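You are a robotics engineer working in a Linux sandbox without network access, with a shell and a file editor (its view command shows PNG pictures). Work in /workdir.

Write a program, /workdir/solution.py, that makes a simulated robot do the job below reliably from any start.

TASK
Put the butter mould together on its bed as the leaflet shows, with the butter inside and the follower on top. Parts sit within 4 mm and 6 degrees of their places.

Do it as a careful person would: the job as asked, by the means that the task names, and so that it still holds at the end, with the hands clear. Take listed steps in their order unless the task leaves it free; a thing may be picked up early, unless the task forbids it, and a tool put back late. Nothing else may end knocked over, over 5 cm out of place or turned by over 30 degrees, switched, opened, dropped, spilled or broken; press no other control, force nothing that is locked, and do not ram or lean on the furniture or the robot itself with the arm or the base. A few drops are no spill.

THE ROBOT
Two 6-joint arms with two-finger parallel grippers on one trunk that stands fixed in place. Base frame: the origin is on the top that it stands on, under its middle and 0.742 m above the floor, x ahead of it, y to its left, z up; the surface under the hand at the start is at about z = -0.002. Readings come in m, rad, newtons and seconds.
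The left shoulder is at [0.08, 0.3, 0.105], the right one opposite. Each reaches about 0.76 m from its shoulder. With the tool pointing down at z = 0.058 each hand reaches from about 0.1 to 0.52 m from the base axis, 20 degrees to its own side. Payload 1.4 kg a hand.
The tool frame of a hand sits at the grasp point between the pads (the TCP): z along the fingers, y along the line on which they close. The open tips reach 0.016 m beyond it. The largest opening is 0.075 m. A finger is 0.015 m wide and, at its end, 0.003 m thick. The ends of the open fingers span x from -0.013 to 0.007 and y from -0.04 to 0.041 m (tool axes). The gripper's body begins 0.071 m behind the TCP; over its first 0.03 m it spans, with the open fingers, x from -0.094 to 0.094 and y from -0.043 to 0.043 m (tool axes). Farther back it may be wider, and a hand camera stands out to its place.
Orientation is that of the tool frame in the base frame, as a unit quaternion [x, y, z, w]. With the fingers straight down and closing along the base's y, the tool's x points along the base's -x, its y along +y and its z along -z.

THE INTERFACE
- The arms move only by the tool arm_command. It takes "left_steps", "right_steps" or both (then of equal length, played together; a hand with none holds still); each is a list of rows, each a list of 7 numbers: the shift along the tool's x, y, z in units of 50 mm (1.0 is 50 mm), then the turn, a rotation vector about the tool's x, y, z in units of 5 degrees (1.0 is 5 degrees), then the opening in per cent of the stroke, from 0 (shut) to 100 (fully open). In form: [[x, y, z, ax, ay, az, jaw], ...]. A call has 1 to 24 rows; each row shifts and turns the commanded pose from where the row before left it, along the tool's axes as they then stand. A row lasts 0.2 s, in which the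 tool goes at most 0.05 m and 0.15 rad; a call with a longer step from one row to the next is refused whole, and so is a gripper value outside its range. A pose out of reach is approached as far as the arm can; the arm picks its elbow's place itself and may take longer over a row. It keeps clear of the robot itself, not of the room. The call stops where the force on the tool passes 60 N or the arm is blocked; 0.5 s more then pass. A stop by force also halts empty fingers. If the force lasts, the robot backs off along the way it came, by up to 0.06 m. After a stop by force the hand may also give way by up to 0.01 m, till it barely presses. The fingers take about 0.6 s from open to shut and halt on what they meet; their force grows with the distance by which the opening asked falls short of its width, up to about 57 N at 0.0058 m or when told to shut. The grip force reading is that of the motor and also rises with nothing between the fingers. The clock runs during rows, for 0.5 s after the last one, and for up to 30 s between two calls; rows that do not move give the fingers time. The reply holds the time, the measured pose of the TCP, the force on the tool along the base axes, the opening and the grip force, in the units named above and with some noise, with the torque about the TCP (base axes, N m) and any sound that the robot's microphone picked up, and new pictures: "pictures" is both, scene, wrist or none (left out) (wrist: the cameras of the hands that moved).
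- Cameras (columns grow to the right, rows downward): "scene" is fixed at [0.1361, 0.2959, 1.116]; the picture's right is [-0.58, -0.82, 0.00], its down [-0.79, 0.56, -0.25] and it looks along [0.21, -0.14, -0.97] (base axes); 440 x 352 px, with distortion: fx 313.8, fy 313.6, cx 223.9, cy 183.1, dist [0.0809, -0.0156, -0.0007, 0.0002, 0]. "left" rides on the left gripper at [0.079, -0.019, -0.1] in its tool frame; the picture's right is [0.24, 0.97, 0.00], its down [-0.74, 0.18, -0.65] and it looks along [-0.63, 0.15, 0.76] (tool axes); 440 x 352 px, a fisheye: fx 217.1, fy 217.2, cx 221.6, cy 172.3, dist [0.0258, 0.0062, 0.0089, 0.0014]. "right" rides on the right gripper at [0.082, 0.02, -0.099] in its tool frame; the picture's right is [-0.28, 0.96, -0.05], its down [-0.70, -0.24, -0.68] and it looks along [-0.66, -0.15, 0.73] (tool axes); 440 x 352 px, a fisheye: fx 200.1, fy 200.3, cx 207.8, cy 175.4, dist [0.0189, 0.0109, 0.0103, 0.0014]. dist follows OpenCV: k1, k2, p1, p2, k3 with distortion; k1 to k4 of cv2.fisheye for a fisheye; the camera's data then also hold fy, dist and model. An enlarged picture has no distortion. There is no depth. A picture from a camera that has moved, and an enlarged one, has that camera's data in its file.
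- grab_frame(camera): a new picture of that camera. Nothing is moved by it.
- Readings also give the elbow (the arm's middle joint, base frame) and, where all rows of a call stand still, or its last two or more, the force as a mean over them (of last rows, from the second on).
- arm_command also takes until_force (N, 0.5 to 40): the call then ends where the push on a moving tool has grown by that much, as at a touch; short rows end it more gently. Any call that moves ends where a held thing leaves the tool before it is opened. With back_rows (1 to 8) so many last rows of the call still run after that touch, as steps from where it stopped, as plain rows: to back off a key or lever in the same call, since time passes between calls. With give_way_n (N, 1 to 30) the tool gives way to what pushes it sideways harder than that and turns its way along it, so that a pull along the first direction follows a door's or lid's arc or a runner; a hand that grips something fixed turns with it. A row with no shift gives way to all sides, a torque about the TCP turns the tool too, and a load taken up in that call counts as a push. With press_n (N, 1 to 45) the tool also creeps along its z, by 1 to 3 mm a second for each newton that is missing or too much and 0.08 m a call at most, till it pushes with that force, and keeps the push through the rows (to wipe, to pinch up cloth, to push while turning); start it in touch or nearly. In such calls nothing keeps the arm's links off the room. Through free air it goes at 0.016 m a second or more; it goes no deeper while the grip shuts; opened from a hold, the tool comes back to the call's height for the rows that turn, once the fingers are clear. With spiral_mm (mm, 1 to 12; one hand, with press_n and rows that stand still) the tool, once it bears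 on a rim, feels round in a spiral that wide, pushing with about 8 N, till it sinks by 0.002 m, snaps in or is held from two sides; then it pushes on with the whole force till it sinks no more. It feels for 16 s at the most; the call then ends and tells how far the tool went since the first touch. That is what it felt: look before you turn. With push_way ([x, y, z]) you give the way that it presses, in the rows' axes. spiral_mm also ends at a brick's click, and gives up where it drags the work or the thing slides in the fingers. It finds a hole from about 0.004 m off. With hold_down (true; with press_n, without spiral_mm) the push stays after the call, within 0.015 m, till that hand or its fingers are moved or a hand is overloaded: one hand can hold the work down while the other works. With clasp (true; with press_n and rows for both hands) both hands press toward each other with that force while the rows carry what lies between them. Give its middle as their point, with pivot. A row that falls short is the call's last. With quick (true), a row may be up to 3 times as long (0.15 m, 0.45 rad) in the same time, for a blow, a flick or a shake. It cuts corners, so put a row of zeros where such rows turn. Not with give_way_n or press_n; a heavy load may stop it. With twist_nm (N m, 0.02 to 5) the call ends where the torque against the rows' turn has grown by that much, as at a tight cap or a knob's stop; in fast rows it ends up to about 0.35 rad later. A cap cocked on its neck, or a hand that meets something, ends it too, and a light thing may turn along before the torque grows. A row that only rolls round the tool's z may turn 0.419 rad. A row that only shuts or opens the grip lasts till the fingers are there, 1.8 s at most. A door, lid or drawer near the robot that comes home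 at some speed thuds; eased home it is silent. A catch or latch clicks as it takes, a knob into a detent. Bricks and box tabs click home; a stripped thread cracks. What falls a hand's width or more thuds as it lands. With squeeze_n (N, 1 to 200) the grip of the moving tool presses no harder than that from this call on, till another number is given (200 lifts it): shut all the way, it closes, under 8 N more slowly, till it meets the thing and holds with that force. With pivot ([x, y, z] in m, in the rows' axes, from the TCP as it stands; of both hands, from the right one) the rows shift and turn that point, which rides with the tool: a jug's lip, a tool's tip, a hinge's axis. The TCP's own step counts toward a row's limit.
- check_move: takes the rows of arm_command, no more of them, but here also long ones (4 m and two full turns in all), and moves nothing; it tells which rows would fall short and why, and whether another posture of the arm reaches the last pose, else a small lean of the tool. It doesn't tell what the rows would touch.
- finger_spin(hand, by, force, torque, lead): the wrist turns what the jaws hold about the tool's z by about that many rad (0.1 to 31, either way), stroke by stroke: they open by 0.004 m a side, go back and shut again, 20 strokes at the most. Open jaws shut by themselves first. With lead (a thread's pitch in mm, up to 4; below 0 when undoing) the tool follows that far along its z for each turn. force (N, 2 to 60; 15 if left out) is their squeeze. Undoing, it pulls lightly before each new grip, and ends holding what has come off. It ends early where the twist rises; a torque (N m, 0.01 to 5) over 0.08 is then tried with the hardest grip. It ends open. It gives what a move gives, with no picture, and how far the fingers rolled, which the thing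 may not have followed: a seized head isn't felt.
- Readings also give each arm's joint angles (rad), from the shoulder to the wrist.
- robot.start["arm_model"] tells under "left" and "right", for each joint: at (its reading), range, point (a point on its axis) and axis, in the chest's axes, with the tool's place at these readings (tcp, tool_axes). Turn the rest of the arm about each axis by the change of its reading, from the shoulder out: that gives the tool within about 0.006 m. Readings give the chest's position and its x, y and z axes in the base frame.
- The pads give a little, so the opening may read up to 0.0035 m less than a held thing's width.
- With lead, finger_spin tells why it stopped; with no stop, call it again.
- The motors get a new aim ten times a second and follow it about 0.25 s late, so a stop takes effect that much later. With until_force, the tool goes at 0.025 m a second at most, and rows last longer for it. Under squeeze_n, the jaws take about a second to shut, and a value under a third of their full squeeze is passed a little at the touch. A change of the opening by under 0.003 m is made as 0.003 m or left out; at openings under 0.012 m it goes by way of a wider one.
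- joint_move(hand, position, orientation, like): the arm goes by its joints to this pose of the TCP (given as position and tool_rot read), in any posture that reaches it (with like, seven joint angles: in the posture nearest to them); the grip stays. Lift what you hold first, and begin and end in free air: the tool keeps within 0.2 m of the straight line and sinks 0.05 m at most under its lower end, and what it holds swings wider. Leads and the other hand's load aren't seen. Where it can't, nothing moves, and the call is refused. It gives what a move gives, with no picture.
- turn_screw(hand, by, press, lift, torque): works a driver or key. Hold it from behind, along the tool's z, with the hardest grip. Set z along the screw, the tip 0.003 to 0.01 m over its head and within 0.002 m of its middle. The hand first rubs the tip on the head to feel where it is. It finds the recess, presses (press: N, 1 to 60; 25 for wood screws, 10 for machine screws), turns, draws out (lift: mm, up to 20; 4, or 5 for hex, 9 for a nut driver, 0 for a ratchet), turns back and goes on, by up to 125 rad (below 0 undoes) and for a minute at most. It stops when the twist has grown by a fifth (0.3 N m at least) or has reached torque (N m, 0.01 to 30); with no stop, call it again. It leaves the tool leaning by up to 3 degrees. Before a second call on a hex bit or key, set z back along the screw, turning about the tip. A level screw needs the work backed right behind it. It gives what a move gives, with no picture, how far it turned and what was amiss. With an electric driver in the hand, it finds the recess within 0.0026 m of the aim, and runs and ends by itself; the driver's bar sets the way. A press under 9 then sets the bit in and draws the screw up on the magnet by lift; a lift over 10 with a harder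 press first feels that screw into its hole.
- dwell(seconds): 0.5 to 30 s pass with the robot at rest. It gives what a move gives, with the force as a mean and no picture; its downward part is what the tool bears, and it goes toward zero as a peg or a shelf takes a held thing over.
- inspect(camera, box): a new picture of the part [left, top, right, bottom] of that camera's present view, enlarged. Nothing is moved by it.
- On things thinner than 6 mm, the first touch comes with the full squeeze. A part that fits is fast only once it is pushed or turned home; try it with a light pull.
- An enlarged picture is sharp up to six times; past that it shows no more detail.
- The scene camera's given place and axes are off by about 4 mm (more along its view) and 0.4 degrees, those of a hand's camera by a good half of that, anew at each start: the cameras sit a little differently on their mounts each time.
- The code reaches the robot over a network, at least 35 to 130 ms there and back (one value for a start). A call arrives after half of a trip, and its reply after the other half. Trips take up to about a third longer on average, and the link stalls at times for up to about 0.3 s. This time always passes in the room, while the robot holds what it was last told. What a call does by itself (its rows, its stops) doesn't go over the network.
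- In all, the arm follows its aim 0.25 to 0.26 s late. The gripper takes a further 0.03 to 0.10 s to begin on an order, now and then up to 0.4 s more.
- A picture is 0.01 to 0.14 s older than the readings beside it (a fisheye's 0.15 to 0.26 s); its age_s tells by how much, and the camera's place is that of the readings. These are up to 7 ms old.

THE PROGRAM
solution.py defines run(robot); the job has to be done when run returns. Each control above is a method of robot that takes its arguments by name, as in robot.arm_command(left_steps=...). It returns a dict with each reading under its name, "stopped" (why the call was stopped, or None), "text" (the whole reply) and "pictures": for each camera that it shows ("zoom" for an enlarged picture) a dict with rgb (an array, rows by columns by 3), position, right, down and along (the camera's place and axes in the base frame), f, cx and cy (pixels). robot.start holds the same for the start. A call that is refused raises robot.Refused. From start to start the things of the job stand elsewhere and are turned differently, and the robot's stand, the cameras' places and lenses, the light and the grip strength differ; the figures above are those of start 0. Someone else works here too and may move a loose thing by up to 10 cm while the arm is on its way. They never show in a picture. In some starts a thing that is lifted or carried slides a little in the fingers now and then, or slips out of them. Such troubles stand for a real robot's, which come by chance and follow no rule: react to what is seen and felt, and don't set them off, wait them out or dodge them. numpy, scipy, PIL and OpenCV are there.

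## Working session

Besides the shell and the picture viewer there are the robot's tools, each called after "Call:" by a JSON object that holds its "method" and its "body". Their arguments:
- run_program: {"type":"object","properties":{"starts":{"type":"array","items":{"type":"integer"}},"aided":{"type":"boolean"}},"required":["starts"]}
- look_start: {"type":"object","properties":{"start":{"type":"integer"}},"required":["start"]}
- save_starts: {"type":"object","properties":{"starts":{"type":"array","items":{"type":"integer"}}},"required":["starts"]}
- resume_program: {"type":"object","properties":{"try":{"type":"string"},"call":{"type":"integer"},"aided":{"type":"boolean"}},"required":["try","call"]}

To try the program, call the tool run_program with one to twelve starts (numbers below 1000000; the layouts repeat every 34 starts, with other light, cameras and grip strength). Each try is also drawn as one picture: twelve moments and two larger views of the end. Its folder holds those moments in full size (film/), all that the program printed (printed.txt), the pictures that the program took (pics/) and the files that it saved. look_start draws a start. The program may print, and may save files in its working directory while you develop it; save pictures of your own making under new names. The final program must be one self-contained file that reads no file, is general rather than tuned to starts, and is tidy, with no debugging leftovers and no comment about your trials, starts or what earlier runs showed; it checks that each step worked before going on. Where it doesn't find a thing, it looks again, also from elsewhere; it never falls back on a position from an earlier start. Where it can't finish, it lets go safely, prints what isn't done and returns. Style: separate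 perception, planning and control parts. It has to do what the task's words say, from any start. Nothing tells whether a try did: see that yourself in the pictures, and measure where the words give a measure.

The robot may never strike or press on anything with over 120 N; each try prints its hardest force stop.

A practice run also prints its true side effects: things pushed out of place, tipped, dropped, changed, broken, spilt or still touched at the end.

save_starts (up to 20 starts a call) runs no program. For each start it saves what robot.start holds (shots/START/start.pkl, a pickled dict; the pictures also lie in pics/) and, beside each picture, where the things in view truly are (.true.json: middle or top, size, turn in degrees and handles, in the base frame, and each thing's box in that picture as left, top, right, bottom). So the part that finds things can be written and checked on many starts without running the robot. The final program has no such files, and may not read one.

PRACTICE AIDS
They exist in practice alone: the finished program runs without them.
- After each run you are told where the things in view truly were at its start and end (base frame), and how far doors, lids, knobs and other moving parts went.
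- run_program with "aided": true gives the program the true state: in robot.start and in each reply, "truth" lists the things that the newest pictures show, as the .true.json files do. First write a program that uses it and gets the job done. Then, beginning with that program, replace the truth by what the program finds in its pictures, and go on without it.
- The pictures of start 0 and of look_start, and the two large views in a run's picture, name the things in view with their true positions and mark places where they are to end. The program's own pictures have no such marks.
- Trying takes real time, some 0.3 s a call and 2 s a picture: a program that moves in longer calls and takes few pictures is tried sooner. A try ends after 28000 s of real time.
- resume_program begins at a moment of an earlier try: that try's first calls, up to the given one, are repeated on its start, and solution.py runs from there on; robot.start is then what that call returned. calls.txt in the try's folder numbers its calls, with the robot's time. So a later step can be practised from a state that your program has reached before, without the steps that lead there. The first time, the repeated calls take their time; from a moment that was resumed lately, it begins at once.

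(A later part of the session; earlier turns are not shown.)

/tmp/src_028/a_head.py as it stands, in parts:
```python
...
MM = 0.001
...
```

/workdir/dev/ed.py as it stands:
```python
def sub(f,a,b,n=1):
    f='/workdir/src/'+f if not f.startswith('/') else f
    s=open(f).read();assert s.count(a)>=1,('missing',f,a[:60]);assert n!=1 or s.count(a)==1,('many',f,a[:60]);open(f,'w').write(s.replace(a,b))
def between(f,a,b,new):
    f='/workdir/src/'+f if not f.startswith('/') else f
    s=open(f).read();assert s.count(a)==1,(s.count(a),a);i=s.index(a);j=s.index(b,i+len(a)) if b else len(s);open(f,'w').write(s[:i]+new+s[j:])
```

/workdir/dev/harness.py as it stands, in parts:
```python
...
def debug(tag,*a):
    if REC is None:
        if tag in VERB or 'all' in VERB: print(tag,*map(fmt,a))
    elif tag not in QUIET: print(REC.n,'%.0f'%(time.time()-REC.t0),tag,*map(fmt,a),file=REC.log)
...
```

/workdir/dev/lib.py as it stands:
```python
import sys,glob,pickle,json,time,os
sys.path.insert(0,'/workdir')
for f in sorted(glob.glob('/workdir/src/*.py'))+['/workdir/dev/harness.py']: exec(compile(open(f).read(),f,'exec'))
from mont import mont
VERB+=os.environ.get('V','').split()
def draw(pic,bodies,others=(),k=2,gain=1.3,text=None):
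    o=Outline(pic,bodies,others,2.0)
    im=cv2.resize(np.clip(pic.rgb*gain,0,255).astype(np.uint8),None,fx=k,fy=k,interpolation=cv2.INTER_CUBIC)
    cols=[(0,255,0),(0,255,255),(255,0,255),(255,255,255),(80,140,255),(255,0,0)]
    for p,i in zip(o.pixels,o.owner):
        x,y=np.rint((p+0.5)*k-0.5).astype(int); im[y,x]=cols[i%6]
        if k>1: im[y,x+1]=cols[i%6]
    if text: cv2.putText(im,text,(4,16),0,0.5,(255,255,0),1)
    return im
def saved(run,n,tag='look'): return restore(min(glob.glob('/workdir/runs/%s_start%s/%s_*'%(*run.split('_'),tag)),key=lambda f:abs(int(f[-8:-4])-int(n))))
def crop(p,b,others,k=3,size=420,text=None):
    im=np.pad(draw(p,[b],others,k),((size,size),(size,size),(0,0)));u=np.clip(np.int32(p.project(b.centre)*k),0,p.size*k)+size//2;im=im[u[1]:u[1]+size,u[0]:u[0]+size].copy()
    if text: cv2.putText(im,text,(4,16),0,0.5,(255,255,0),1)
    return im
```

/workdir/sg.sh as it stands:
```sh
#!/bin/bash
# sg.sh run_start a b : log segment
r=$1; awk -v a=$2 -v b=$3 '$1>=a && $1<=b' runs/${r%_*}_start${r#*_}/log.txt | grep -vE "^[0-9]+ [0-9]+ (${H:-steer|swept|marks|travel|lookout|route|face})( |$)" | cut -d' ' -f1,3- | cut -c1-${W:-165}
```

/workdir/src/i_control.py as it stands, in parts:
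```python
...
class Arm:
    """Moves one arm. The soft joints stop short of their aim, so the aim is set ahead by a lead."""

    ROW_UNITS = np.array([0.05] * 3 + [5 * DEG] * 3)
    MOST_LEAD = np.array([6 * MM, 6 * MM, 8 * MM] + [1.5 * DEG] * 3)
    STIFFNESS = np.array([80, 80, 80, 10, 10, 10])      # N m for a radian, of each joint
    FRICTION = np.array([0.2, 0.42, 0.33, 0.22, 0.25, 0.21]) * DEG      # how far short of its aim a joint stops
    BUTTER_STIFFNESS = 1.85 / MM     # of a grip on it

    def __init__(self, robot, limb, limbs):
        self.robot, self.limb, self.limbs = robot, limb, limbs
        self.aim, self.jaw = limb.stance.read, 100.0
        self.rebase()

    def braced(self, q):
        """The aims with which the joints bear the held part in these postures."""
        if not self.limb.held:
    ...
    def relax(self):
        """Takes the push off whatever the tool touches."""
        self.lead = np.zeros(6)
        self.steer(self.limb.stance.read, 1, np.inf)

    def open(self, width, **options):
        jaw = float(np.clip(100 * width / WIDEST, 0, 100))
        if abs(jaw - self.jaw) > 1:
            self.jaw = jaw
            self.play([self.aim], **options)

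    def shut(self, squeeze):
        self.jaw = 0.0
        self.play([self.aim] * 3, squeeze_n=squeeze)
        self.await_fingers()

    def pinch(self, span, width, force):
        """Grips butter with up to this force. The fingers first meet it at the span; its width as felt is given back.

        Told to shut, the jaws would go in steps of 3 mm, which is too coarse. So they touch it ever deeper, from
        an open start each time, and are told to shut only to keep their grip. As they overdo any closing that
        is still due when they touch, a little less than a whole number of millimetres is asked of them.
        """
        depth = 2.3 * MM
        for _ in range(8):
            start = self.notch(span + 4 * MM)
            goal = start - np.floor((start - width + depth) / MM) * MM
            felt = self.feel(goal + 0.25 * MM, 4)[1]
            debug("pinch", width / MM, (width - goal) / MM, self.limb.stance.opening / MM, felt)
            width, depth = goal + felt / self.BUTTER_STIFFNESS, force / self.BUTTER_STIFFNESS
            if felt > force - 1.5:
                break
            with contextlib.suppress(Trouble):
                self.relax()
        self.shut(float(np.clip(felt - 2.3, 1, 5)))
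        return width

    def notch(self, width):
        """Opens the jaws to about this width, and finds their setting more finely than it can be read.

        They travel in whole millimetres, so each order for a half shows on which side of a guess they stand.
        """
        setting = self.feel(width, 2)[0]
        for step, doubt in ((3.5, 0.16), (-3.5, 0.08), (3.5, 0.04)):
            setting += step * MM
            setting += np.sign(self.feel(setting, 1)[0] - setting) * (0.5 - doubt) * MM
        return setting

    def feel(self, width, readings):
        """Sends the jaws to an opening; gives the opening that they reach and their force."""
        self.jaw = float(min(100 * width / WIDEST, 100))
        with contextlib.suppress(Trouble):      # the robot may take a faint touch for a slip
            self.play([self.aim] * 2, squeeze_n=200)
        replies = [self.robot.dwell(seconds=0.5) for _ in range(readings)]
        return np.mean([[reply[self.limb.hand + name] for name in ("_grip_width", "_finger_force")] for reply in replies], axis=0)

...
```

```bash
cd /workdir && cat src/h_route.py
```

```text
APPROACH = 0.05         # from how far back along the fingers a hand comes in
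FINGER_GAP = 0.004      # the least room between an open finger and the part
PAD = shift(0.001, 0, -0.008)


def grips(kit, kind, figure, need=0):
    """Ways to hold a part: tool poses in its frame, the widths between the pads, and costs.

    Each fan of grips is given by the middle of the pads, the closing axis, the width along that, the usual
    direction of the fingers, the degrees that they may swing either way about the axis, and a cost.
    A need of 1 adds awkward grips for parts that lie far off or hemmed in, and 2 those for overturned parts.
    """
    x, y, z = np.eye(3)
    knob = [np.array([np.sin(a), np.cos(a), 0]) for a in np.arange(6) * np.pi / 6]
    fans = {
        "side": [((along, 0, 44), y, 16, -z, 70, abs(along) / 80) for along in (0, -25, 25)],
        "end": [((along, 0, 41), y, 12, -z, 60, abs(along) / 60) for along in (0, -8, 8)],
        "bar": [((-1, 0, 12), y, 26, -z, 60, 0), ((-5, 0, 14), y, 26, -z, 60, 0.2), ((36, 0, 10), y, 18, -z, 50, 0.8),
                ((0, 0, 23), x, 24, -z, 70, 0.8), ((0, -8, 22), x, 24, -z, 45, 1.3), ((0, 8, 22), x, 24, -z, 45, 1.3)],
        "pin": [((0, 0, 0), y, 18, -z, 120, 0)],
        "butter": [((0, 0, height), y, 53, -z, 40, cost) for height, cost in ((36, 0), (40, 0.1), (43, 0.4))],
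        "follower": [((0, 0, 45), axis, 30, -z, 60, 0) for axis in knob],
        "block": [((along, 0, 0), axis, width, -x, 130, along / 50) for along in (0, 20) for axis, width in ((y, 44), (z, 32))],
    }[kind] + (need > 0) * {
        "side": [((along, 0, 48), y, 16, -z, 70, 1.5) for along in (-55, 55)],
        "end": [((along, 0, 43), y, 12, -z, 70, 1) for along in (-18, 18)],
        "bar": [((along, 0, 10), y, 18, -z, 60, 1.2) for along in (60, 85)],
        "pin": [((0, 0, -22), z, 60, x, 0, 2), ((0, 0, -24), y, 7, x, 40, 2), ((0, 0, -41), y, 7, x, 50, 2.5)],
        "butter": [((along, 0, 28), y, 53, -z, 70, 0.8 + along / 10) for along in (0, 10, 20)],
        "follower": [((0, 0, 45), axis, 30, -z, 120, 1) for axis in knob],
    }.get(kind, []) + (need > 1) * {
        "side": [((along, 0, 33), z, 66, y, 170, (along / 45) ** 2) for along in (0, -30, 30, -72, 72)]
                + [((along, 0, 20), y, 16, z, 60, abs(along) / 40) for along in (0, -55, 55)]
                + [((sign * 85, 0, 33), y, 16, -sign * x, 80, 3) for sign in (-1, 1)],
        "end": [((along, 0, 29), z, 58, y, 170, 0) for along in (0, 12, 24)] + [((22, 0, 29), y, 12, -x, 60, 0), ((0, 0, 12), x, 68.4, y, 60, 1)],
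        "bar": [((along, 0, 6), axis, width, usual, 170, 0) for along in (40, 70, 100) for axis, width, usual in ((y, 18, z), (z, 12, y))]
               + [((0, 0, 11), y, 26, z, 120, 0), ((0, 0, 12), z, 24, y, 170, 0)],
        "pin": [((0, 0, -38), y, 7, x + z, 50, 0)],
        "butter": [((along, 0, 23), axis, width, -x, 130, along / 10) for along in (0, 20) for axis, width in ((y, 53), (z, 46))],
        "follower": [((along, 0, 7), y, 55.8, z, 170, along / 40) for along in (0, 30)] + [((36, 0, 9), z, 18, -x, 120, 1)],
    }.get(kind, [])
    if need and kind in ("side", "end", "butter"):       # a shallow pinch, askew to the faces, reaches farthest
        width, top = np.ptp(kit.shapes[kind].blocks[0, 1:], axis=1) / kit.mm
        for skew in np.array([-19, -10, 10, 19] + [-27, 27] * (kind == "side")) * DEG:
            depth, tilted = 12 if kind == "butter" else 9, turn(x=skew)[:3, :3]
            middle = (top - depth - width / 2 * np.tan(abs(skew))) * z + 8 * tilted[:, 2]
            fans.append((middle, tilted[:, 1], width / np.cos(skew) + depth * np.sin(abs(skew)), -tilted[:, 2], 40, 1.5 + 18 * skew ** 2))
    found = []
    for middle, axis, width, usual, swing, cost in fans:
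        balls = figure.hand_balls(width * kit.mm + 0.014)
        for degrees, flip in itertools.product(range(-swing, swing + 1, 5 if kind == "pin" else 10), (1, -1)):
            along, closing = apply(turn(*axis * degrees * DEG), unit(usual)), flip * axis
            grip = pose(np.column_stack([np.cross(closing, along), closing, along]), np.multiply(middle, kit.mm)) @ PAD
            grip = grip @ shift(z=-0.002 if kind == "pin" else -0.003 * (axis is z))
            gaps = gaps_to(kit.shapes[kind].blocks, apply(grip, balls[:, :3])) - balls[:, 3]
            twin = flip < 0 and kind == "pin" and axis is y
            if not twin and width * kit.mm < WIDEST - 0.003 and (gaps > np.where(balls[:, 2] < -0.07, 0.004, -0.004)).all():
                found.append((grip, width * kit.mm, cost))
    return found


def pokes(part, point, way, figure):
    """Ways to push a part with shut fingers near a point of it, in the form that grips() gives."""
    balls, found, level = figure.hand_balls(0.0), [], pose(part.local[:3, :3].T, point)
    for tilt, side, roll in itertools.product((0, 15, 30, 45, 58), range(0, 360, 30), range(0, 360, 45)):
        tool = level @ turn(z=side * DEG) @ turn(y=np.pi - tilt * DEG) @ turn(z=(roll - side) * DEG) @ shift(-0.002, 0, -0.013)
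        for back in np.arange(0, 0.012, 0.0005) if tilt or not side else ():
            poke = shift(*(-back * way)) @ tool
            gaps = gaps_to(part.shape.blocks, apply(poke, balls[:, :3])) - balls[:, 3]
            if gaps.min() > 0:
                found += [(poke, 0.0, 100 * back)] * bool(balls[gaps < 0.004, 2].min(initial=0) > -0.03)
                break
    return found


class Spot:
    """A place for a part. The track leads from a pose in free air to the one at which it is let go."""

    def __init__(self, track, cost=0.0):
        self.track, self.cost = np.array(track), cost


def from_above(where, cost=0.0):
    return Spot([shift(z=0.04) @ where, shift(z=0.008) @ where, where], cost)


def corner_first(kit, half, depth, short, inset, dip, press, roll, pitch, sx, sy):
    """Into a tight recess: one corner dips in, finds the recess's corner, and the part is righted."""
    corner, dipped = kit.at(sx * half[0], sy * half[1]), depth - dip
    steps = [(-inset, -3.2, depth + 18, 1, 1), (-inset, -3.2, depth + 4, 1, 1), (-inset, -3.2, dipped, 1, 1), (2, -3.2, dipped, 1, 1),
             (2, -2, depth - 2.3, 1, 0), (0.5, press, depth - 2.6, 1, 0), (0, press, depth - 5.5, 0.8, 0),
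             (0, press / 2, depth - 7, 0, 0), (0, 0.4, short, 0, 0)]
    return [corner @ kit.at(sx * x, sy * y, z) @ turn(-sy * roll * a * DEG, sx * pitch * b * DEG) @ inverse(corner)
            for x, y, z, a, b in steps]


def threading(kit, out, slope, swerve):
    """A bar so many mm out of its seat. To spare room behind, it comes in aslant, as far as the mortise lets it."""
    share, play = (np.interp(out, (62, 92, 107, 120, 130), row) for row in ((0, 0.4, 0.6, 1, 1.7), (0, 4.5, 13, 25, 34)))
    mouth = kit.at(17, 0, 7)
    return mouth @ turn(y=min(slope, play) * DEG, z=np.clip(swerve * share, -play, play) * DEG) @ inverse(mouth) @ kit.at(-out, 0, 1.2)


def ways_in(kit, kind, seat, start=130):
    """The spots by which a part can go into its seat; a bar may start fewer mm out, if it is part way in."""
    if kind in ("side", "end", "follower"):
        sizes = dict(side=((105, 8), 8, 0, 4.5, 3.6, 3, 14, 2.2), end=((34.2, 6), 58, 1, 3, 2.3, 2, 14, 4),
                     follower=((50.4, 27.9), 12, 2, 3, 2.3, 1.5, 4, 2.5))[kind]
        ways = [(corner_first(kit, *sizes, sx, sy), 0.3 * (kind == "side" and sy > 0)) for sx in (-1, 1) for sy in (-1, 1)]
    elif kind == "bar":
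        ways = [([threading(kit, min(out, start), slope, swerve) for out in (130, 120, 107, 92, max(short, 48), short)],
                 cost + slope / 8 + np.sqrt(abs(swerve)) / 2)
                for short, cost in ((0, 0), (16, 0.8), (30, 1.0), (62, 5)) if short < max(start - 23, 1)
                for slope, swerve in [(0, 0)] + [(5, 0), (3, -9), (3, 9), (2, -25), (2, 25), (5, -25), (5, 25)] * (start > 80)]
    elif kind == "pin":
        mouth = kit.at(z=-14)
        ways = [([mouth @ turn(x=-1.5 * DEG * (out > 0)) @ inverse(mouth) @ kit.at(z=out) for out in (64, 49, 34, short)], cost)
                for short, cost in ((0, 0), (10, 0.3), (20, 0.7), (28, 1.2))]
    else:
        ways = [([kit.at(z=out) for out in (76, 63, 50, short)], (short - 20) / 15) for short in (20, 24, 28, 32, 36)]
    return [Spot(seat @ np.array(track), cost) for track, cost in ways]


class Leg:
    """One carry or push: the arm, its grip in the part's frame, the width of that, and where the part goes.

    If the other hand is to take the part there, in the air, the relay is the leg of that hand.
    """

    def __init__(self, part, limb, grip, width, spot, cost, relay=None):
        self.part, self.limb, self.grip, self.width, self.spot, self.cost, self.relay = part, limb, grip, width, spot, cost, relay

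    def postures(self, track):
        tools = track[[0, -1, -1]] @ self.grip
        tools[-1] = tools[-1] @ shift(z=-APPROACH)
        return list(self.limb.kin.solve(tools))


class Router:
    """Finds the best way to bring a part to one of some spots, setting it down on the way if need be."""

    LEG_COST, UNCHECKED = 2.5, 0.25

    def __init__(self, scene, part, ways, whim=0):
        """A whim above zero shuffles the costs, so that a route that has failed is not taken again."""
        self.scene, self.part, self.limbs = scene, part, list(scene.cameras.limbs.values())
        self.random, self.whim = np.random.default_rng(whim), min(whim, 3) / 2
        self.rooms = [Room(scene, limb, part) for limb in self.limbs]
        self.loose = [body for body in self.rooms[0].bodies if body is not scene.bed and Mould(scene).entered(body)[0] is None]
        self.holder = next((limb for limb in self.limbs if limb.held is part), None)
        if self.holder:
            ways.append((inverse(part.local), self.holder.stance.opening, np.inf))
        self.grips, self.widths, self.grip_costs = (np.array(column) for column in zip(*ways))
        self.grip_costs = self.grip_costs + self.whim * self.random.random(len(ways))
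        self.turns = scene.kit.symmetries(part.kind) if self.widths.any() else np.eye(4)[None]

    def costs(self, track, exact):
        """For each arm, like turn of the part and grip, the cost of leading the part along the track."""
        tools = track[:, None, None] @ self.turns[:, None] @ self.grips
        out = np.full((2,) + tools.shape[1:3], np.inf)
        usable = np.nonzero(tools[-1, :, :, 2, 2] < -0.3)
        tools = np.concatenate([tools[:, usable[0], usable[1]], tools[-1:, usable[0], usable[1]] @ shift(z=-APPROACH)])
        for room, costs in zip(self.rooms, out):
            q = room.limb.kin.solve(tools)
            margin = room.margin(q).min(0)
            cost = 1.5 * shortfall(margin, 0.25) + 0.7 * np.arccos(np.minimum(-tools[-1, :, 2, 2], 1)) ** 2
            cost += sum(1.5 * np.exp(-(norm(q - posture).min(0) / 0.3) ** 2) for posture in room.limb.setbacks)
            cost[(margin < (0.0 if self.holder else 0.04)) | (np.ptp(q, axis=0).max(1, initial=0) > 1.3)] = np.inf
            for width in np.unique(self.widths) if exact else ():
                some = np.flatnonzero(np.isfinite(cost) & (self.widths[usable[1]] == width))
                if len(some):
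                    cost[some] += self.crowding(room, q[:, some], width)
            costs[usable] = cost
        return out

    @staticmethod
    def crowding(room, q, width):
        shut = room.clearance(q[:-2:1 + (len(q) > 7)].reshape(-1, 6), width)[0].reshape(-1, q.shape[1])
        gap, out = (values.reshape(2, -1) for values in room.clearance(q[-2:].reshape(-1, 6), min(width + 2 * FINGER_GAP, WIDEST)))
        close, loose = np.minimum(shut.min(0), gap[0]), np.minimum(shut[0], gap[1])
        cost = 3 * shortfall(close, 0.007) + 1.5 * shortfall(loose, 0.016) + out.max(0)
        return np.where((close > -0.005) & (loose > 0), cost, np.inf)

    def pick_ups(self, source):
        """The costs of coming to hold the part; source is the track out of where it lies."""
        if not self.holder:
            return self.costs(source, True) + self.grip_costs
        costs = np.full((2, len(self.turns), len(self.grips)), np.inf)
        costs[self.limbs.index(self.holder), 0, -1] = 0
        return costs

    def best(self, source, goals, direct=True):
        """The first leg of the cheapest route, or None."""
        first = self.pick_ups(source)
        if not goals or np.isinf(first).all():
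            return None
        leg = self.search(first, goals, [])
        if not direct and (not leg or leg.cost > first.min() + self.LEG_COST + 1):
            rest = self.scene.kit.rests(self.part.kind)[0]
            leg = self.search(first, goals, rest_spots(self.scene, self.part, rest, self.random)) or leg
        return leg

    def search(self, first, goals, rests):
        """Checks the spots of the cheapest route for room, again and again; unchecked spots grow dearer meanwhile."""
        spots = [Spot(spot.track, spot.cost + self.whim * self.random.random()) for spot in goals + rests]
        checked = {}
        table = np.array([self.costs(spot.track, False).min(1).ravel() + spot.cost for spot in spots])
        table[len(goals):] += self.UNCHECKED
        for count in range(150):
            table[[i not in checked for i in range(len(spots))]] += count / 700
            route, cost = self.cheapest(first.min(1).ravel(), table, len(goals))
            if not np.isfinite(cost):
                return None
            if all(i in checked for _, i in route):
                (arm, grip), i = divmod(route[0][0], len(self.grips)), route[0][1]
                taken, put = (self.turns[costs[arm, :, grip].argmin()] for costs in (first, checked[i]))
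                spot = Spot(spots[i].track @ put @ inverse(taken))
                debug("route", self.part.kind, cost, len(spots), len(checked), [(*divmod(g, len(self.grips)), i) for g, i in route])
                return Leg(self.part, self.limbs[arm], taken @ self.grips[grip], self.widths[grip], spot, cost)
            for i in {i for _, i in route} - set(checked):
                checked[i] = self.costs(spots[i].track, True)
                table[i] = checked[i].min(1).ravel() + spots[i].cost + self.obstruction(spots[i])
        return None

    def obstruction(self, spot):
        """A cost for loose things in the part's own way."""
        points = np.concatenate([apply(where, dots(self.part.shape, 0.015)) for where in spot.track])
        return 3 * shortfall(gaps_between(self.loose, points).min(), 0.005)

    def cheapest(self, holding, table, goals):
        """The cheapest chain of (arm and grip, spot) that ends on one of the first spots, and its cost."""
        chains, best = [[] for _ in holding], ([], np.inf)
        for _ in range(4):
            totals = holding + table
            holds, arrivals = totals.argmin(1), totals.min(1)
            goal = arrivals[:goals].argmin()
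            if arrivals[goal] < best[1]:
                best = chains[holds[goal]] + [(holds[goal], goal)], arrivals[goal]
< truncated lines 241-269 >
... hand, the cost of having the other hand at each of its own."""
        mine, costs = self.figure.hand_balls(self.giver.widths[grip] + 0.008), np.zeros(len(self.takes))
        for width in np.unique(self.widths):
            balls, takes = self.figure.hand_balls(min(width + 0.016, WIDEST)), self.takes[self.widths == width]
            centres = balls[:, :3] @ takes[:, :3, :3].swapaxes(1, 2) + takes[:, None, :3, 3]
            apart = cdist(centres.reshape(-1, 3), apply(self.giver.grips[grip], mine[:, :3]))
            costs[self.widths == width] = self.crowding(apart.reshape(len(takes), len(balls), -1), balls[:, 3], mine[:, 3])
        return costs

    def meeting_places(self):
        """Poses of the part between the arms, with costs: it is best held low, free and not over the bed."""
        random, points, bodies = self.giver.random, dots(self.part.shape), self.giver.rooms[0].bodies
        for rotation in Rotation.random(500, random).as_matrix():
            middle = random.uniform((0.2, -0.14, 0.08), (0.46, 0.14, 0.2))
            where = pose(rotation, middle) @ shift(*-self.part.shape.centre)
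            gap = min(gaps_between(bodies, apply(where, points)).min(), apply(where, points)[:, 2].min())
            if gap > 0.04:
                yield where, 8 * middle[2] + 1.5 * shortfall(gaps_between([self.scene.bed], middle[None] * (1, 1, 0))[0], 0.08)

    def best(self, source):
        first = self.giver.pick_ups(source)
        picks = first.min(1)
        some = np.argsort(picks.min(0))[:min(40, np.isfinite(picks.min(0)).sum())]
        pairs, options, legs = np.array([self.pair_costs(grip) for grip in some]), [], []
        for where, cost in self.meeting_places() if len(some) else ():
            gives = (self.giver.costs(where[None], False)[:, 0] + picks)[:, some]
            takes = (self.taker.costs(where[None], False) + self.take_costs)[::-1].reshape(2, 1, -1)
            totals = gives[:, :, None] + pairs + takes + cost
            options.append((totals.min(), where, *np.unravel_index(totals.argmin(), totals.shape)))
        for cost, where, arm, grip, take in sorted(options, key=lambda option: option[0])[:30]:
            grip, rooms = some[grip], self.giver.rooms[::1 - 2 * arm]
            holds = (self.giver.grips[grip], self.giver.widths[grip]), (self.takes[take], self.widths[take])
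            postures = [room.limb.kin.solve(where @ tool)[None] for room, (tool, _) in zip(rooms, holds)]
            (mine, radii), (theirs, others) = (room.balls(q, width) for room, q, (_, width) in zip(rooms, postures, holds))
            cost += self.crowding(cdist(mine[0], theirs[0]), radii, others) + self.COST
            cost += sum(10 * shortfall(gap[0], 0.03) + out[0] for gap, out in (room.clearance(q, WIDEST) for room, q in zip(rooms, postures)))
            taken = self.giver.turns[first[arm, :, grip].argmin()]
            spot, leg = Spot([where @ inverse(taken)] * 2), None
            for room, (tool, width) in zip(rooms[::-1], holds[::-1]):
                leg = Leg(self.part, room.limb, taken @ tool, width, spot, cost, leg)
            legs += [leg] * bool(np.isfinite(cost))
        return min(legs, key=lambda leg: leg.cost, default=None)


def slants(kit, kind, tools):
    """For tool poses in a part's frame, how far from straight down they point when the part rests as usual."""
    ups = (kit.rests(kind)[0] @ kit.symmetries(kind))[:, 2, :3]
    return np.arccos(np.clip(-tools[..., :3, 2] @ ups.T, -1, 1).max(-1))


def rest_spots(scene, part, rest, random):
    """Free places on the table, in many headings, for a part that rests in the given way."""
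    room, spots = Room(scene, scene.cameras.limbs["left"], part), []
    cells = scene.cells[::3, ::3].reshape(-1, 2)
    cells = cells[(room.outside(cells) < -0.02) & (cells[:, 0] > 0.12)]
    cells = random.permutation(np.pad(cells, ((0, 0), (0, 1)), constant_values=scene.level))
    cells = cells[(gaps_between(room.bodies, cells) > 0.015) & scene.is_bare(cells)]
    for degrees in range(0, 360, 15) if len(cells) else ():
        turned = turn(z=degrees * DEG) @ rest
        points = cells[:, None] + apply(turned, dots(part.shape))
        gap = gaps_between(room.bodies, points.reshape(-1, 3)).reshape(len(cells), -1).min(1)
        free = np.flatnonzero((gap > 0.012) & (scene.is_bare(points).mean(1) > 0.9) & (room.outside(points).max(1) < 0.02))
        spots += [from_above(shift(*cells[i]) @ turned, shortfall(gap[i], 0.04)) for i in np.roll(free, degrees)[:24]]
    return spots


class Mould:
    """Tells how far the parts, as they were last seen, are in their seats."""

    def __init__(self, scene):
        self.scene = scene

    def seats(self, kind):
        return [self.scene.bed.local @ seat for seat in self.scene.kit.seats().get(kind, [])]

    def offset(self, part, seat):
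        """The shift of a part's middle from its seat, in the seat's axes, and the angle between them."""
        turns = inverse(seat) @ part.world @ self.scene.kit.symmetries(part.kind)
        away = apply(inverse(seat), part.centre) - part.shape.centre
        away[2] = max(away[2], away[2] / 4)      # a part can only seem to lie below its seat
        return away, lean(turns[0]) if part.kind == "pin" else norm(rotvec(turns)).min()

    def sits(self, part):
        play = (0.35, 0.35, 1) if part.kind == "butter" else 1
        askew = 1.4 * DEG if self.stands_free(part) else 5 * DEG
        return part.parent is None and any(norm(away * play) < 3.2 * MM and angle < askew
                                           for away, angle in (self.offset(part, seat) for seat in self.seats(part.kind)))

    def stands_free(self, part):
        """Tells whether a part is a side that nothing has been built onto yet."""
        return part.kind == "side" and all(self.entered(end)[0] is None for end in self.scene.of_kind("end"))

    def align(self, part, seat, out=0.0):
        """Takes a part to be straight in its seat, or straight above it."""
        options = shift(z=out) @ seat @ self.scene.kit.symmetries(part.kind)
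        part.local = min(options, key=lambda where: norm(twist_between(where, part.local)))

    def straighten(self):
        """Little shows of ends and pins that are deep in their seats, but these leave them no way to be askew."""
        for part in self.scene.of_kind("end") + self.scene.of_kind("pin"):
            seat, out = self.entered(part)
            if part.parent is None and seat is not None and out < 12 * MM:
                self.align(part, seat, out)

    def entered(self, part):
        """The seat that a part is some way into and how far it is still out, or None and None."""
        kit = self.scene.kit
        for seat in self.seats(part.kind):
            (*aside, out), angle = self.offset(part, seat)
            if part.kind == "bar":
                mouth = kit.at(17, 0, 6)
                (out, *aside), angle = (inverse(part.world @ mouth) @ seat @ mouth)[:3, 3], angle / 2.5
            depth = dict(side=8, bar=123, pin=42, follower=12).get(part.kind, 56) * kit.mm
            if angle < 16 * DEG and -5 * MM < out < depth and norm(np.array(aside)) < (12 if part.parent else 9) * MM:
                return seat, out
        return None, None

    def litters(self, part):
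        """Tells whether a part lies loose on the bed."""
        return self.entered(part)[0] is None and gaps_between([self.scene.bed], apply(part.world, dots(part.shape)) * (1, 1, 0)).min() < -0.003

    def free_seats(self, part):
        """The seats for a part that no other has entered."""
        taken = [self.entered(other)[0] for other in self.scene.of_kind(part.kind) if other is not part]
        return [seat for seat in self.seats(part.kind) if not any(np.array_equal(seat, other) for other in taken)]

    def ways_in(self, part):
        kit, (seat, out) = self.scene.kit, self.entered(part)
        if part.kind == "bar" and seat is not None:
            return ways_in(kit, "bar", seat, float(out / kit.mm) + 8)
        return [spot for seat in self.free_seats(part) for spot in ways_in(kit, part.kind, seat)]

    def way_out(self, part):
        """The track by which a part comes free of where it is; a bar that is part way in stays there."""
        if part.kind == "pin" and abs(part.world[2, 2]) < 0.95:
            part.local = part.local @ turn(z=wrap(24 * np.arctan2(part.world[2, 1], part.world[2, 0])) / 24)
        seat, out = self.entered(part)
        if seat is None:
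            return np.array([shift(z=0.035) @ part.world, part.world])
        rise = 0 if part.kind == "bar" else self.ways_in(part)[0].track[0, 2, 3] - seat[2, 3] - out
        return np.array([shift(z=rise) @ part.world, part.world])

    def undone(self):
        return [kind for kind in self.scene.kit.seats() if sum(map(self.sits, self.scene.of_kind(kind))) < len(self.seats(kind))]


class Planner:
    """Chooses the next carry or push."""

    DEAR = 8.0      # a route that costs more is worth improving by other means

    def __init__(self, scene):
        self.scene, self.mould, self.whim = scene, Mould(scene), 0
        self.figure = scene.cameras.limbs["left"].figure

    def carry(self, part, goals, direct=False):
        """The first leg toward one of the goals; awkward means are weighed only where the plain ones do badly."""
        source, leg = self.mould.way_out(part), None
        for need in (0, 1):
            if not leg or leg.cost > self.DEAR - 1:
                router = Router(self.scene, part, grips(self.scene.kit, part.kind, self.figure, need), self.whim)
                leg = self.cheapest([leg, router.best(source, goals, direct)])
        if not direct and (not leg or leg.cost > self.DEAR + 3) and self.overturned(part):
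            leg = self.cheapest([leg, Relay(self.scene, part, self.figure, self.whim).best(source)])
        return leg

    def overturned(self, part):
        """Tells whether a part lies, or is held, so that it cannot well be set down in the usual way."""
        down, limit = (np.eye(4), 60 * DEG) if part.parent else (turn(x=np.pi), 35 * DEG)
        return bool(slants(self.scene.kit, part.kind, inverse(part.local) @ down) > limit)

    @staticmethod
    def cheapest(legs):
        return min(filter(None, legs), key=lambda leg: leg.cost, default=None)

    def push(self, part, point, way, track):
        """A leg that pushes a part, at one of its points and along one of its axes, through the poses of a track."""
        track = np.array([part.local @ shift(*(-0.008 * way))] * 2 + list(track))
        ways = pokes(part, point, way, self.figure)
        return Router(self.scene, part, ways, self.whim).best(track[:2], [Spot(track)]) if ways else None

    def push_home(self, part):
        seat, out = self.mould.entered(part)
        way = np.array([1.0, 0, 0]) if part.kind == "bar" else -UP * np.sign(part.local[2, 2])
        block = min(part.shape.blocks, key=lambda block: (way @ block).min())
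        reach = out + (0 if part.kind in ("butter", "follower") else 2.5 * MM)
        track = [shift(*(seat[:3, 0] if part.kind == "bar" else -UP) * reach * share) @ part.local for share in (0.5, 1)]
        return self.push(part, block.mean(1) - way * np.ptp(block, axis=1) / 2, way, track)

    def free_spots(self, part, away_from=(), rest=None):
        """Places on the table for a thing, by default the same way up as it is now."""
        if rest is None:
            rest = pose(part.world[:3, :3])
            rest = shift(*-apply(rest, part.shape.centre)[:2], -apply(rest, part.shape.corners)[:, 2].min()) @ rest
        spots = rest_spots(self.scene, part, rest, np.random.default_rng(self.whim))
        for spot, place in itertools.product(spots, away_from):
            spot.cost += 40 * shortfall(norm(spot.track[-1, :2, 3] - place[:2]), 0.2)
        return spots

    def clearing(self, part, goals, cost):
        """A loose thing that is much in the way of a part's route, and spots for it; or None."""
        scene, mould = self.scene, self.mould
        places = [part.centre] + [apply(seat, (-0.09, 0, 0)) for seat in mould.seats("bar") if "bar" in mould.undone()]
        loose = [body for body in scene.bodies if body.kind in scene.LOOSE and body is not part and mould.entered(body)[0] is None]
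        near = np.array([part.centre] + [goal.track[0, :3, 3] for goal in goals])
        for other in sorted(loose, key=lambda body: gaps_between([body], near).min())[:3]:
            scene.bodies.remove(other)
            leg = self.carry(part, goals) if gaps_between([other], near).min() < 0.13 else None
            scene.bodies.append(other)
            if leg and leg.cost + 4 < cost:
                spots = self.free_spots(other, places)
                first = self.carry(other, spots, True)
                if first and first.cost + leg.cost + 4 * (1 + (other.kind == "block")) < cost:
                    return first, spots
        return None

    def shove(self, part, cost):
        """A push along the table after which a part is much easier to pick up; or None."""
        router, found = Router(self.scene, part, grips(self.scene.kit, part.kind, self.figure, 1 + self.overturned(part))), []
        room, points = router.rooms[0], dots(part.shape, 0.012)

        def pick_up(where):
            return router.pick_ups(np.array([shift(z=0.035) @ where, where])).min()

        def crowded(track):
            return np.sum(np.maximum(0.002 - gaps_between(room.bodies, np.concatenate([apply(where, points) for where in track])), 0))

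        worst = min(pick_up(part.local), cost) - 3
        inertia = 0.7 * (norm((apply(part.local, points) - part.centre)[:, :2]) ** 2).mean()
        ways = [way for way in np.vstack([np.eye(3), -np.eye(3)]) if abs(part.local[2, :3] @ way) < 0.5 and worst > 0]
        for block, way, aside, length in itertools.product(part.shape.blocks, ways, (0, -0.38, 0.38), (0.02, 0.045)):
            point = block.mean(1) + (aside * np.cross(part.local[2, :3], way) - way / 2) * np.ptp(block, axis=1)
            lever, force = apply(part.local, point) - part.centre, unit(part.local[:3, :3] @ way * (1, 1, 0))
            spin = np.cross(lever, force)[2] / inertia + 1e-3
            hub = shift(*(part.centre + np.cross(UP, force) / spin))
            angle = length * spin / (1 + inertia * spin ** 2)
            track = [hub @ turn(z=angle * share) @ inverse(hub) @ part.local for share in (0.25, 0.5, 0.75, 1)]
            if abs(angle) < 0.8 and crowded(track) < 2 * crowded([part.local]) + 0.002 and pick_up(track[-1]) < worst:
                found.append((pick_up(track[-1]) + abs(angle), point, way, track))
        legs = []
        for after, point, way, track in sorted(found, key=lambda option: option[0])[:8]:
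            leg = self.push(part, point, way, track)
            if leg and leg.cost + after < worst + 2:
                leg.cost += after
                legs.append(leg)
        return self.cheapest(legs)
```

```bash
cd /workdir && cat > /tmp/e.py <<'EOF'
exec(open('dev/ed.py').read())
sub('i_control.py','''    BUTTER_STIFFNESS = 1.85 / MM     # of a grip on it
''','''    JAW_STIFFNESS = 6.5 / MM
    PAD_GIVE = (0, 2.8, 4.6, 8.7, 20), np.array([0, 1.4, 2.1, 3.1, 4]) * MM     # on butter, under so many newtons
''')
between('i_control.py','    def pinch(self','    def notch(','''    def pinch(self, width, force):
        """Grips butter with up to this force; its width as felt is given back.

        Told to shut, the jaws would go in steps of 3 mm, which is too coarse. So they touch it ever deeper, from
        an open start each time, and are told to shut only to keep their grip. As they overdo any closing that
        is still due when they touch, each order is at once followed by a wider one, too near to be carried out.
        """
        span, wanted = width + 4 * MM, 3.3
        for _ in range(10):
            start, depth = self.notch(span), np.interp(wanted, *self.PAD_GIVE) + wanted / self.JAW_STIFFNESS
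            goal = start - np.floor((start - width + depth) / MM) * MM
            opening, felt = self.feel(goal + np.array([0.25, 1.45, 1.45]) * MM, 4)
            debug("pinch", width / MM, (width - goal) / MM, opening / MM, felt)
            width, wanted = opening + np.interp(felt, *self.PAD_GIVE), force
            if felt > force - 1.5:
                break
            with contextlib.suppress(Trouble):
                self.relax()
        self.shut(float(max(felt - 2.3, 1)))
        return width

''')
s=open('src/i_control.py').read()
print(s[s.index('    def pinch'):][:200])
EOF
cat dev/ed.py; cat src/g_room.py
```

```text
def sub(f,a,b,n=1):
    f='/workdir/src/'+f if not f.startswith('/') else f
    s=open(f).read();assert s.count(a)>=1,('missing',f,a[:60]);assert n!=1 or s.count(a)==1,('many',f,a[:60]);open(f,'w').write(s.replace(a,b))
def between(f,a,b,new):
    f='/workdir/src/'+f if not f.startswith('/') else f
    s=open(f).read();assert s.count(a)==1,(s.count(a),a);i=s.index(a);j=s.index(b,i+len(a)) if b else len(s);open(f,'w').write(s[:i]+new+s[j:])


# ======================================================================================
# Planning
# ======================================================================================

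WIDEST = 0.075


def shortfall(value, wanted):
    return (np.maximum(wanted - value, 0) / wanted) ** 2


class Room:
    """What one arm has to keep off: table, things, the robot itself, and what lies beyond the work."""

    HEED = 0.04
    BERTHS = dict(robot=0.003, leaflet=-0.015)

    def __init__(self, scene, limb, part=None, neighbour=None):
        self.limb, self.level = limb, scene.level
        self.bodies = [body for body in scene.bodies + scene.cameras.stand if body is not part]
        self.neighbour = neighbour
        self.shunned = scene.cameras.stand[:3] + scene.of_kind("leaflet")
        work = np.concatenate([apply(body.world, body.shape.corners) for body in scene.bodies if body.kind != "leaflet"]
                              + [[other.kin.foot + (x, 0, 0) for x in (-0.05, 0.08)] for other in scene.cameras.limbs.values()])
        self.fence = ConvexHull(work[:, :2]).equations
        self.back = scene.bed.local[:3, 1], (work @ scene.bed.local[:3, 1]).max()
        swings = [np.arctan2(*(body.centre - limb.kin.foot)[1::-1]) for body in [scene.bed] + scene.marks()]
        self.swings = max(min(*swings, 0) - 0.3, -1.7), min(max(*swings, 0) + 0.3, 1.7)
        read = np.array([(swings[0], 0.3, 1.7, 1.0, 0, 0), (swings[0], 0.95, 0.65, 1.1, 0, 0)])      # folded and stretched
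        true = limb.kin.solve(np.array([nudged(tool, limb.calibration.error(tool, limb.load)[0]) for tool in limb.kin.forward(read)]))
        self.offsets, self.slacks = read - true, self.slack(true)

    @staticmethod
    def slack(q):
        """How strongly the joint angles answer to a shift of the wrist."""
        return 1 / np.maximum(q[..., 2:3] - Kinematics.FORE_BEND, 0.15)

    def balls(self, q, opening, cargo=None):
        """Centres and radii of the balls that cover arm, hand and the points of a cargo, for many postures."""
        hand = self.limb.figure.hand_balls(opening)
        if cargo is not None:
            hand = np.vstack([hand, np.pad(cargo, ((0, 0), (0, 1)))])
        tools = self.limb.kin.forward(q)
        centres, radii = self.limb.figure.arm_balls(q)
        centres = np.concatenate([centres, hand[:, :3] @ tools[:, :3, :3].transpose(0, 2, 1) + tools[:, None, :3, 3]], 1)
        return np.float32(centres), np.float32(np.append(radii, hand[:, 3]))

    def outside(self, points):
        return (points[..., :2] @ self.fence[:, :2].T + self.fence[:, 2]).max(-1)

    def clearance(self, q, opening, cargo=None):
        """For each posture the narrowest gap to anything, and a cost for nearing the stand or the leaflet, or leaving the work."""
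        centres, radii = self.balls(q, opening, cargo)
        big = np.flatnonzero(radii > 0.013)
        hand = np.append(big[big >= 10], np.arange(10, len(radii), 6))
        own = (norm(centres[:, hand, None] - centres[:, None, :6]) - radii[hand, None] - radii[:6]).min((1, 2))
        gaps = np.minimum(centres[..., 2] - radii - self.level + 0.004, self.HEED)
        cramped = shortfall(gaps_between(self.shunned, centres[:, hand].reshape(-1, 3)).reshape(len(q), -1) - radii[hand], 0.03).max(1)
        for body in self.bodies:
            blocks = body.shape.blocks
            bounds = apply(body.world, list(itertools.product(*zip(blocks[..., 0].min(0), blocks[..., 1].max(0)))))
            berth, near = self.BERTHS.get(body.kind, 0), np.arange(len(radii)) > 0
            for axis in range(3):
                near = near & (np.abs(centres[..., axis] - bounds[:, axis].mean()) < np.ptp(bounds[:, axis]) / 2 + radii + berth + gaps)
            found = gaps_to(blocks, np.float32(apply(inverse(body.world), centres[near])))
            gaps[near] = np.minimum(gaps[near], found - np.broadcast_to(radii, near.shape)[near] - berth)
        gap, near = np.minimum(gaps.min(1), own + 0.01), cramped > 0
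        if near.any():      # the robot itself refuses postures that by their readings come close to its stand
            read, sizes = self.balls(self.reading(q[near]), opening)
            apart = gaps_between(self.shunned[:3], read.reshape(-1, 3)).reshape(len(read), -1) - sizes
            gap[near] = np.minimum(gap[near], apart[:, 10:].min(1) - 0.009)
        if self.neighbour:
            mine = np.append(np.arange(1, 10), hand)
            apart = cdist(centres[:, mine].reshape(-1, 3), self.neighbour[0]) - self.neighbour[1]
            gap = np.minimum(gap, (apart.min(1).reshape(len(q), -1) - radii[mine]).min(1) - 0.015)
        return gap, self.trespass(centres[:, big], radii[big]) + 3 * cramped

    def trespass(self, centres, radii):
        """For each set of balls, a cost for going low outside the work or far behind it, where unknown things may stand."""
        out = np.minimum(self.outside(centres) + radii - 0.08, 0.27 + radii - centres[..., 2])
        out = np.maximum(out, 2 * (centres @ self.back[0] + radii - self.back[1] - 0.11))
        return (np.maximum(out.max(1), 0) / 0.05) ** 2

    def reading(self, q):
        """Roughly what the joints read in true postures."""
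        share = np.minimum((self.slack(q) - self.slacks[0]) / (self.slacks[1] - self.slacks[0]), 2.5)
        return q + self.offsets[0] + share * (self.offsets[1] - self.offsets[0])

    def margin(self, q):
        """The angle left before a joint's limit, or before the wrist or the elbow goes slack."""
        q = self.reading(q)
        return np.minimum(self.limb.kin.margin(q), np.minimum(1.4 - np.abs(q[..., 4]), (q[..., 2] - 0.4) / 3))

    def bulk(self, q, opening, cargo=None):
        """The room that this arm takes in the given postures, for its neighbour to keep off."""
        centres, radii = self.balls(np.array(q), opening, cargo)
        some = (radii > 0.013) | (np.arange(len(radii)) % 5 == 0)
        return centres[:, some].reshape(-1, 3), np.tile(np.maximum(radii[some], 0.015), len(q))

    def path(self, goal, opening, cargo=None):
        """Postures along a short and free way to the goal, bred from bent versions of the straight one."""
        start, random = self.limb.posture, np.random.default_rng(0)
        levers = np.array([0.35, 0.35, 0.3, 0.22, 0.17, 0.08])
        heed, lowness = (self.HEED, 0) if cargo is None else (0.028, 30)      # a part is carried low

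        def postures(bends, count):
            share = (1 - np.cos(np.linspace(0, np.pi, count)))[:, None] / 2
            weights = 4 * share * (1 - share) * np.hstack([(1 - share) ** 3 * 2.5, 4 * share * (1 - share), share ** 3 * 2.5])
            return start + share * (goal - start) + weights @ bends

        def judge(bends, count):
            q = postures(bends, count)
            gap, out = (values.reshape(len(q), -1) for values in self.clearance(q.reshape(-1, 6), opening, cargo))
            steps = norm(np.gradient(q, axis=1) * levers)
            ease = np.minimum(gap[:, [0, -1]].min(1, keepdims=True) - 0.002, 0.004)
            faults = np.maximum(ease - gap, 0) + 0.2 * np.maximum(min(self.margin(q[0, [0, -1]]).min() - 0.01, 0.03) - self.margin(q), 0)
            height = np.maximum(self.limb.kin.forward(q)[..., 2, 3] - 0.07, 0)
            return (steps * (1 + 25 * shortfall(gap, heed) + 3 * out + lowness * height) + 100 * faults).sum(1), faults.any(1)

        count = int(np.clip(norm((goal - start) * levers) / 0.018, 10, 32))
        lifts = [(0, 0, 0), (0, -0.06, 0), (0.25, 0.25, 0.25), (0.4, 0.4, 0.4)]
        lifts += [np.multiply(form, lift) for form in ((1, 0, 1), (1, 0.5, 1), (1, -0.3, 0), (0, -0.3, 1)) for lift in (0.05, 0.1, 0.2)]
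        bends = np.array([np.outer(lift, (0, -1, -0.6, 0.6, 0, 0)) for lift in lifts])
        costs = judge(bends, count)[0]
        for width in (0.15, 0.15, 0.1, 0.1, 0.06, 0.06, 0.03) + (0.5, 0.3, 0.2, 0.1, 0.05) * 4:
            best = np.argsort(costs)[:4]
            fresh = np.repeat(bends[best], 6, 0) + random.normal(size=(24, 3, 6)) * random.random((24, 1, 1)) * width * 0.35 / levers
            bends, costs = np.vstack([bends[best], fresh]), np.append(costs[best], judge(fresh, count)[0])
            if width <= 0.05 and not judge(bends[[costs.argmin()]], 3 * count)[1][0]:
                return postures(bends[costs.argmin()], 60)
        raise Trouble("no free way for the %s arm" % self.limb.hand)

    def lookout(self, points, weights, near, keep_off=None, other_eye=None, inertia=0.15):
        """A free posture from which the hand's camera sees much of the points, and how well it sees each."""
        limb, low, high = self.limb, (self.swings[0], -0.5, 0.9, -0.2, -1.1, -1.9), (self.swings[1], 1.0, 2.4, 1.45, 1.1, 1.9)
        q = np.vstack([limb.posture, np.random.default_rng(len(limb.calibration.lessons)).uniform(low, high, (6000, 6))])
        tools = limb.kin.forward(q)
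        cameras = tools @ limb.figure.mount

        def sights(some):
            local = (points - some[:, None, :3, 3]) @ some[:, :3, :3]
            aim, far, above = unit(local), norm(local), some[:, None, 2, 3] - points[:, 2]
            seen = (aim[..., 2] > 0.7) & (aim[..., 1] < -0.02) & (aim[..., 1] > -0.62)
            return np.float32(seen * np.minimum(near / far, 1) ** 1.5 * np.clip(above / far / 0.6, 0, 1))

        quality = in_batches(sights, 200, cameras)
        worth = quality @ weights / weights.sum() - 0.02 * norm(q - q[0]) - 30 * (np.abs(tools[:, 2, 3] - 0.31) > 0.17)
        worth[0] += inertia or -1
        blocked = keep_off or self.neighbour
        rough = np.concatenate([limb.kin.chain(q)[0][:, 1:], tools[:, None, :3, 3], cameras[:, None, :3, 3]], 1)
        apart = in_batches(lambda some: (cdist(some, blocked[0]) - blocked[1]).min(1), 1000, rough.reshape(-1, 3))
        worth -= 20 * shortfall(apart.reshape(len(q), -1).min(1), 0.1) + self.trespass(rough, 0.03)
        best = np.argsort(-worth)[:250]
        neighbour, self.neighbour = self.neighbour, blocked
        gap, out = self.clearance(q[best], WIDEST)
        self.neighbour = neighbour
        worth[best] -= 20 * shortfall(gap, 0.035) + out
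        best = best[np.argsort(-worth[best])[:16]]
        for i in best:
            eye = cameras[i, :3, 3]
            hidden = shaded(eye, points, *blocked) | (cast(self.bodies, eye, points - eye)[0] > 1.02)
            worth[i] -= (quality[i] * hidden) @ weights / weights.sum()
            quality[i] *= ~hidden
            if other_eye is not None:
                worth[i] -= 0.7 * shaded(other_eye, points, *self.bulk(q[[i]], WIDEST)) @ weights / weights.sum()
        choice = best[worth[best].argmax()]
        debug("lookout", limb.hand, choice, worth[choice], q[choice])
        return q[choice], quality[choice]


def shaded(eye, points, centres, radii):
    """Tells for each point whether one of the balls lies between it and the eye."""
    along = np.clip(unit(points - eye) @ (centres - eye).T, 0, norm(points - eye)[:, None] - 0.03)
    return (norm(unit(points - eye)[:, None] * along[..., None] - (centres - eye)) < radii).any(1)
```

```bash
cd /workdir && cat lg.sh sh.sh /tmp/t1.py; ./lg.sh 052_353 | tail -32
```

```text
#!/bin/bash
# lg.sh run_start : key events
for r in "$@"; do echo "== $r"; grep -E "^[0-9]+ [0-9]+ (survey|explored|TROUBLE|LOST|STOPPED|SOUND|SHOVE|CLEAR|PUSH|FAIL|END|TIME${X:+|$X})" runs/${r%_*}_start${r#*_}/log.txt | cut -c1-${W:-170}; done
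#!/bin/bash
H=${H:-"steer|swept|marks|travel|lookout|route|face|aim|shut"} W=${W:-150} ./sg.sh "$@" | sed -E '/(glide|ease)/ s/\] \[[^]]*\] \[/] [/; s/ hand \[.*//; s/([0-9]\.[0-9])[0-9]([] ])/\1\2/5g'
exec(open('/workdir/dev/lib.py').read())
job=saved(sys.argv[1],sys.argv[2],'ck');S=job.scene;k=sys.argv[3]
print([fmt(b.world) for b in S.cameras.stand],S.level)
for p in job.waiting(k):
    src=job.mould.way_out(p);print(fmt(p.world),fmt(apply(p.world,(0,0,-.052))*1000))
    R=Router(S,p,grips(S.kit,k,S.cameras.limbs['left'].figure,1));c=R.pick_ups(src)
    for i in np.argsort(c.ravel())[:8]:
        a,t,g=np.unravel_index(i,c.shape)
        if not np.isfinite(c[a,t,g]): break
        tool=p.world@R.turns[t]@R.grips[g];room=R.rooms[a];q=room.limb.kin.solve(np.array([tool,tool@shift(z=-.05)]))
        print(room.limb.hand,'%.1f'%c[a,t,g],fmt(R.grips[g]),fmt(tool),'w%.0f'%(R.widths[g]*1000),[fmt(v*s) for v,s in zip(room.clearance(q,R.widths[g]+.008),(1000,1))],fmt(room.margin(q)))
    t=time.time();leg=job.planner.carry(p,job.mould.ways_in(p));print(leg and (leg.cost,fmt(leg.grip),fmt(leg.spot.track[-1])),time.time()-t)
    t=time.time();sh=job.planner.shove(p,leg.cost if leg else np.inf);print('shove',sh and (sh.cost,fmt(sh.spot.track[-1])),time.time()-t)
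== 052_353
43 152 survey [pin] 1.04
75 231 explored []
519 937 PUSH bar 31.49 left 0.50
623 1231 TROUBLE the right hand is held up
644 1336 TROUBLE a pose was out of reach
674 1468 TROUBLE the right hand is held up
696 1618 TROUBLE a pose was out of reach
723 1777 TROUBLE the right hand is held up
748 1887 TROUBLE the right hand is held up
773 1976 TROUBLE the right hand is held up
799 2082 TROUBLE the right hand is held up
825 2168 TROUBLE the right hand is held up
857 2268 TROUBLE the fingers missed the pin
883 2361 TROUBLE the right hand is held up
894 2372 FAIL Traceback (most recent call last):
902 2383 END <368.9 219.1 19.4 -0.0 -0.0 -125.7> 1.04 sid 0.4/0.1 sid 0.2/0.5 end 0.1/0.0 end 0.2/0.0 bar 2.0/0.6 bar 0.6/0.9 pin 0.2/0.0
902 2383 TIME real 2383 wait 1221 sim 1331
```

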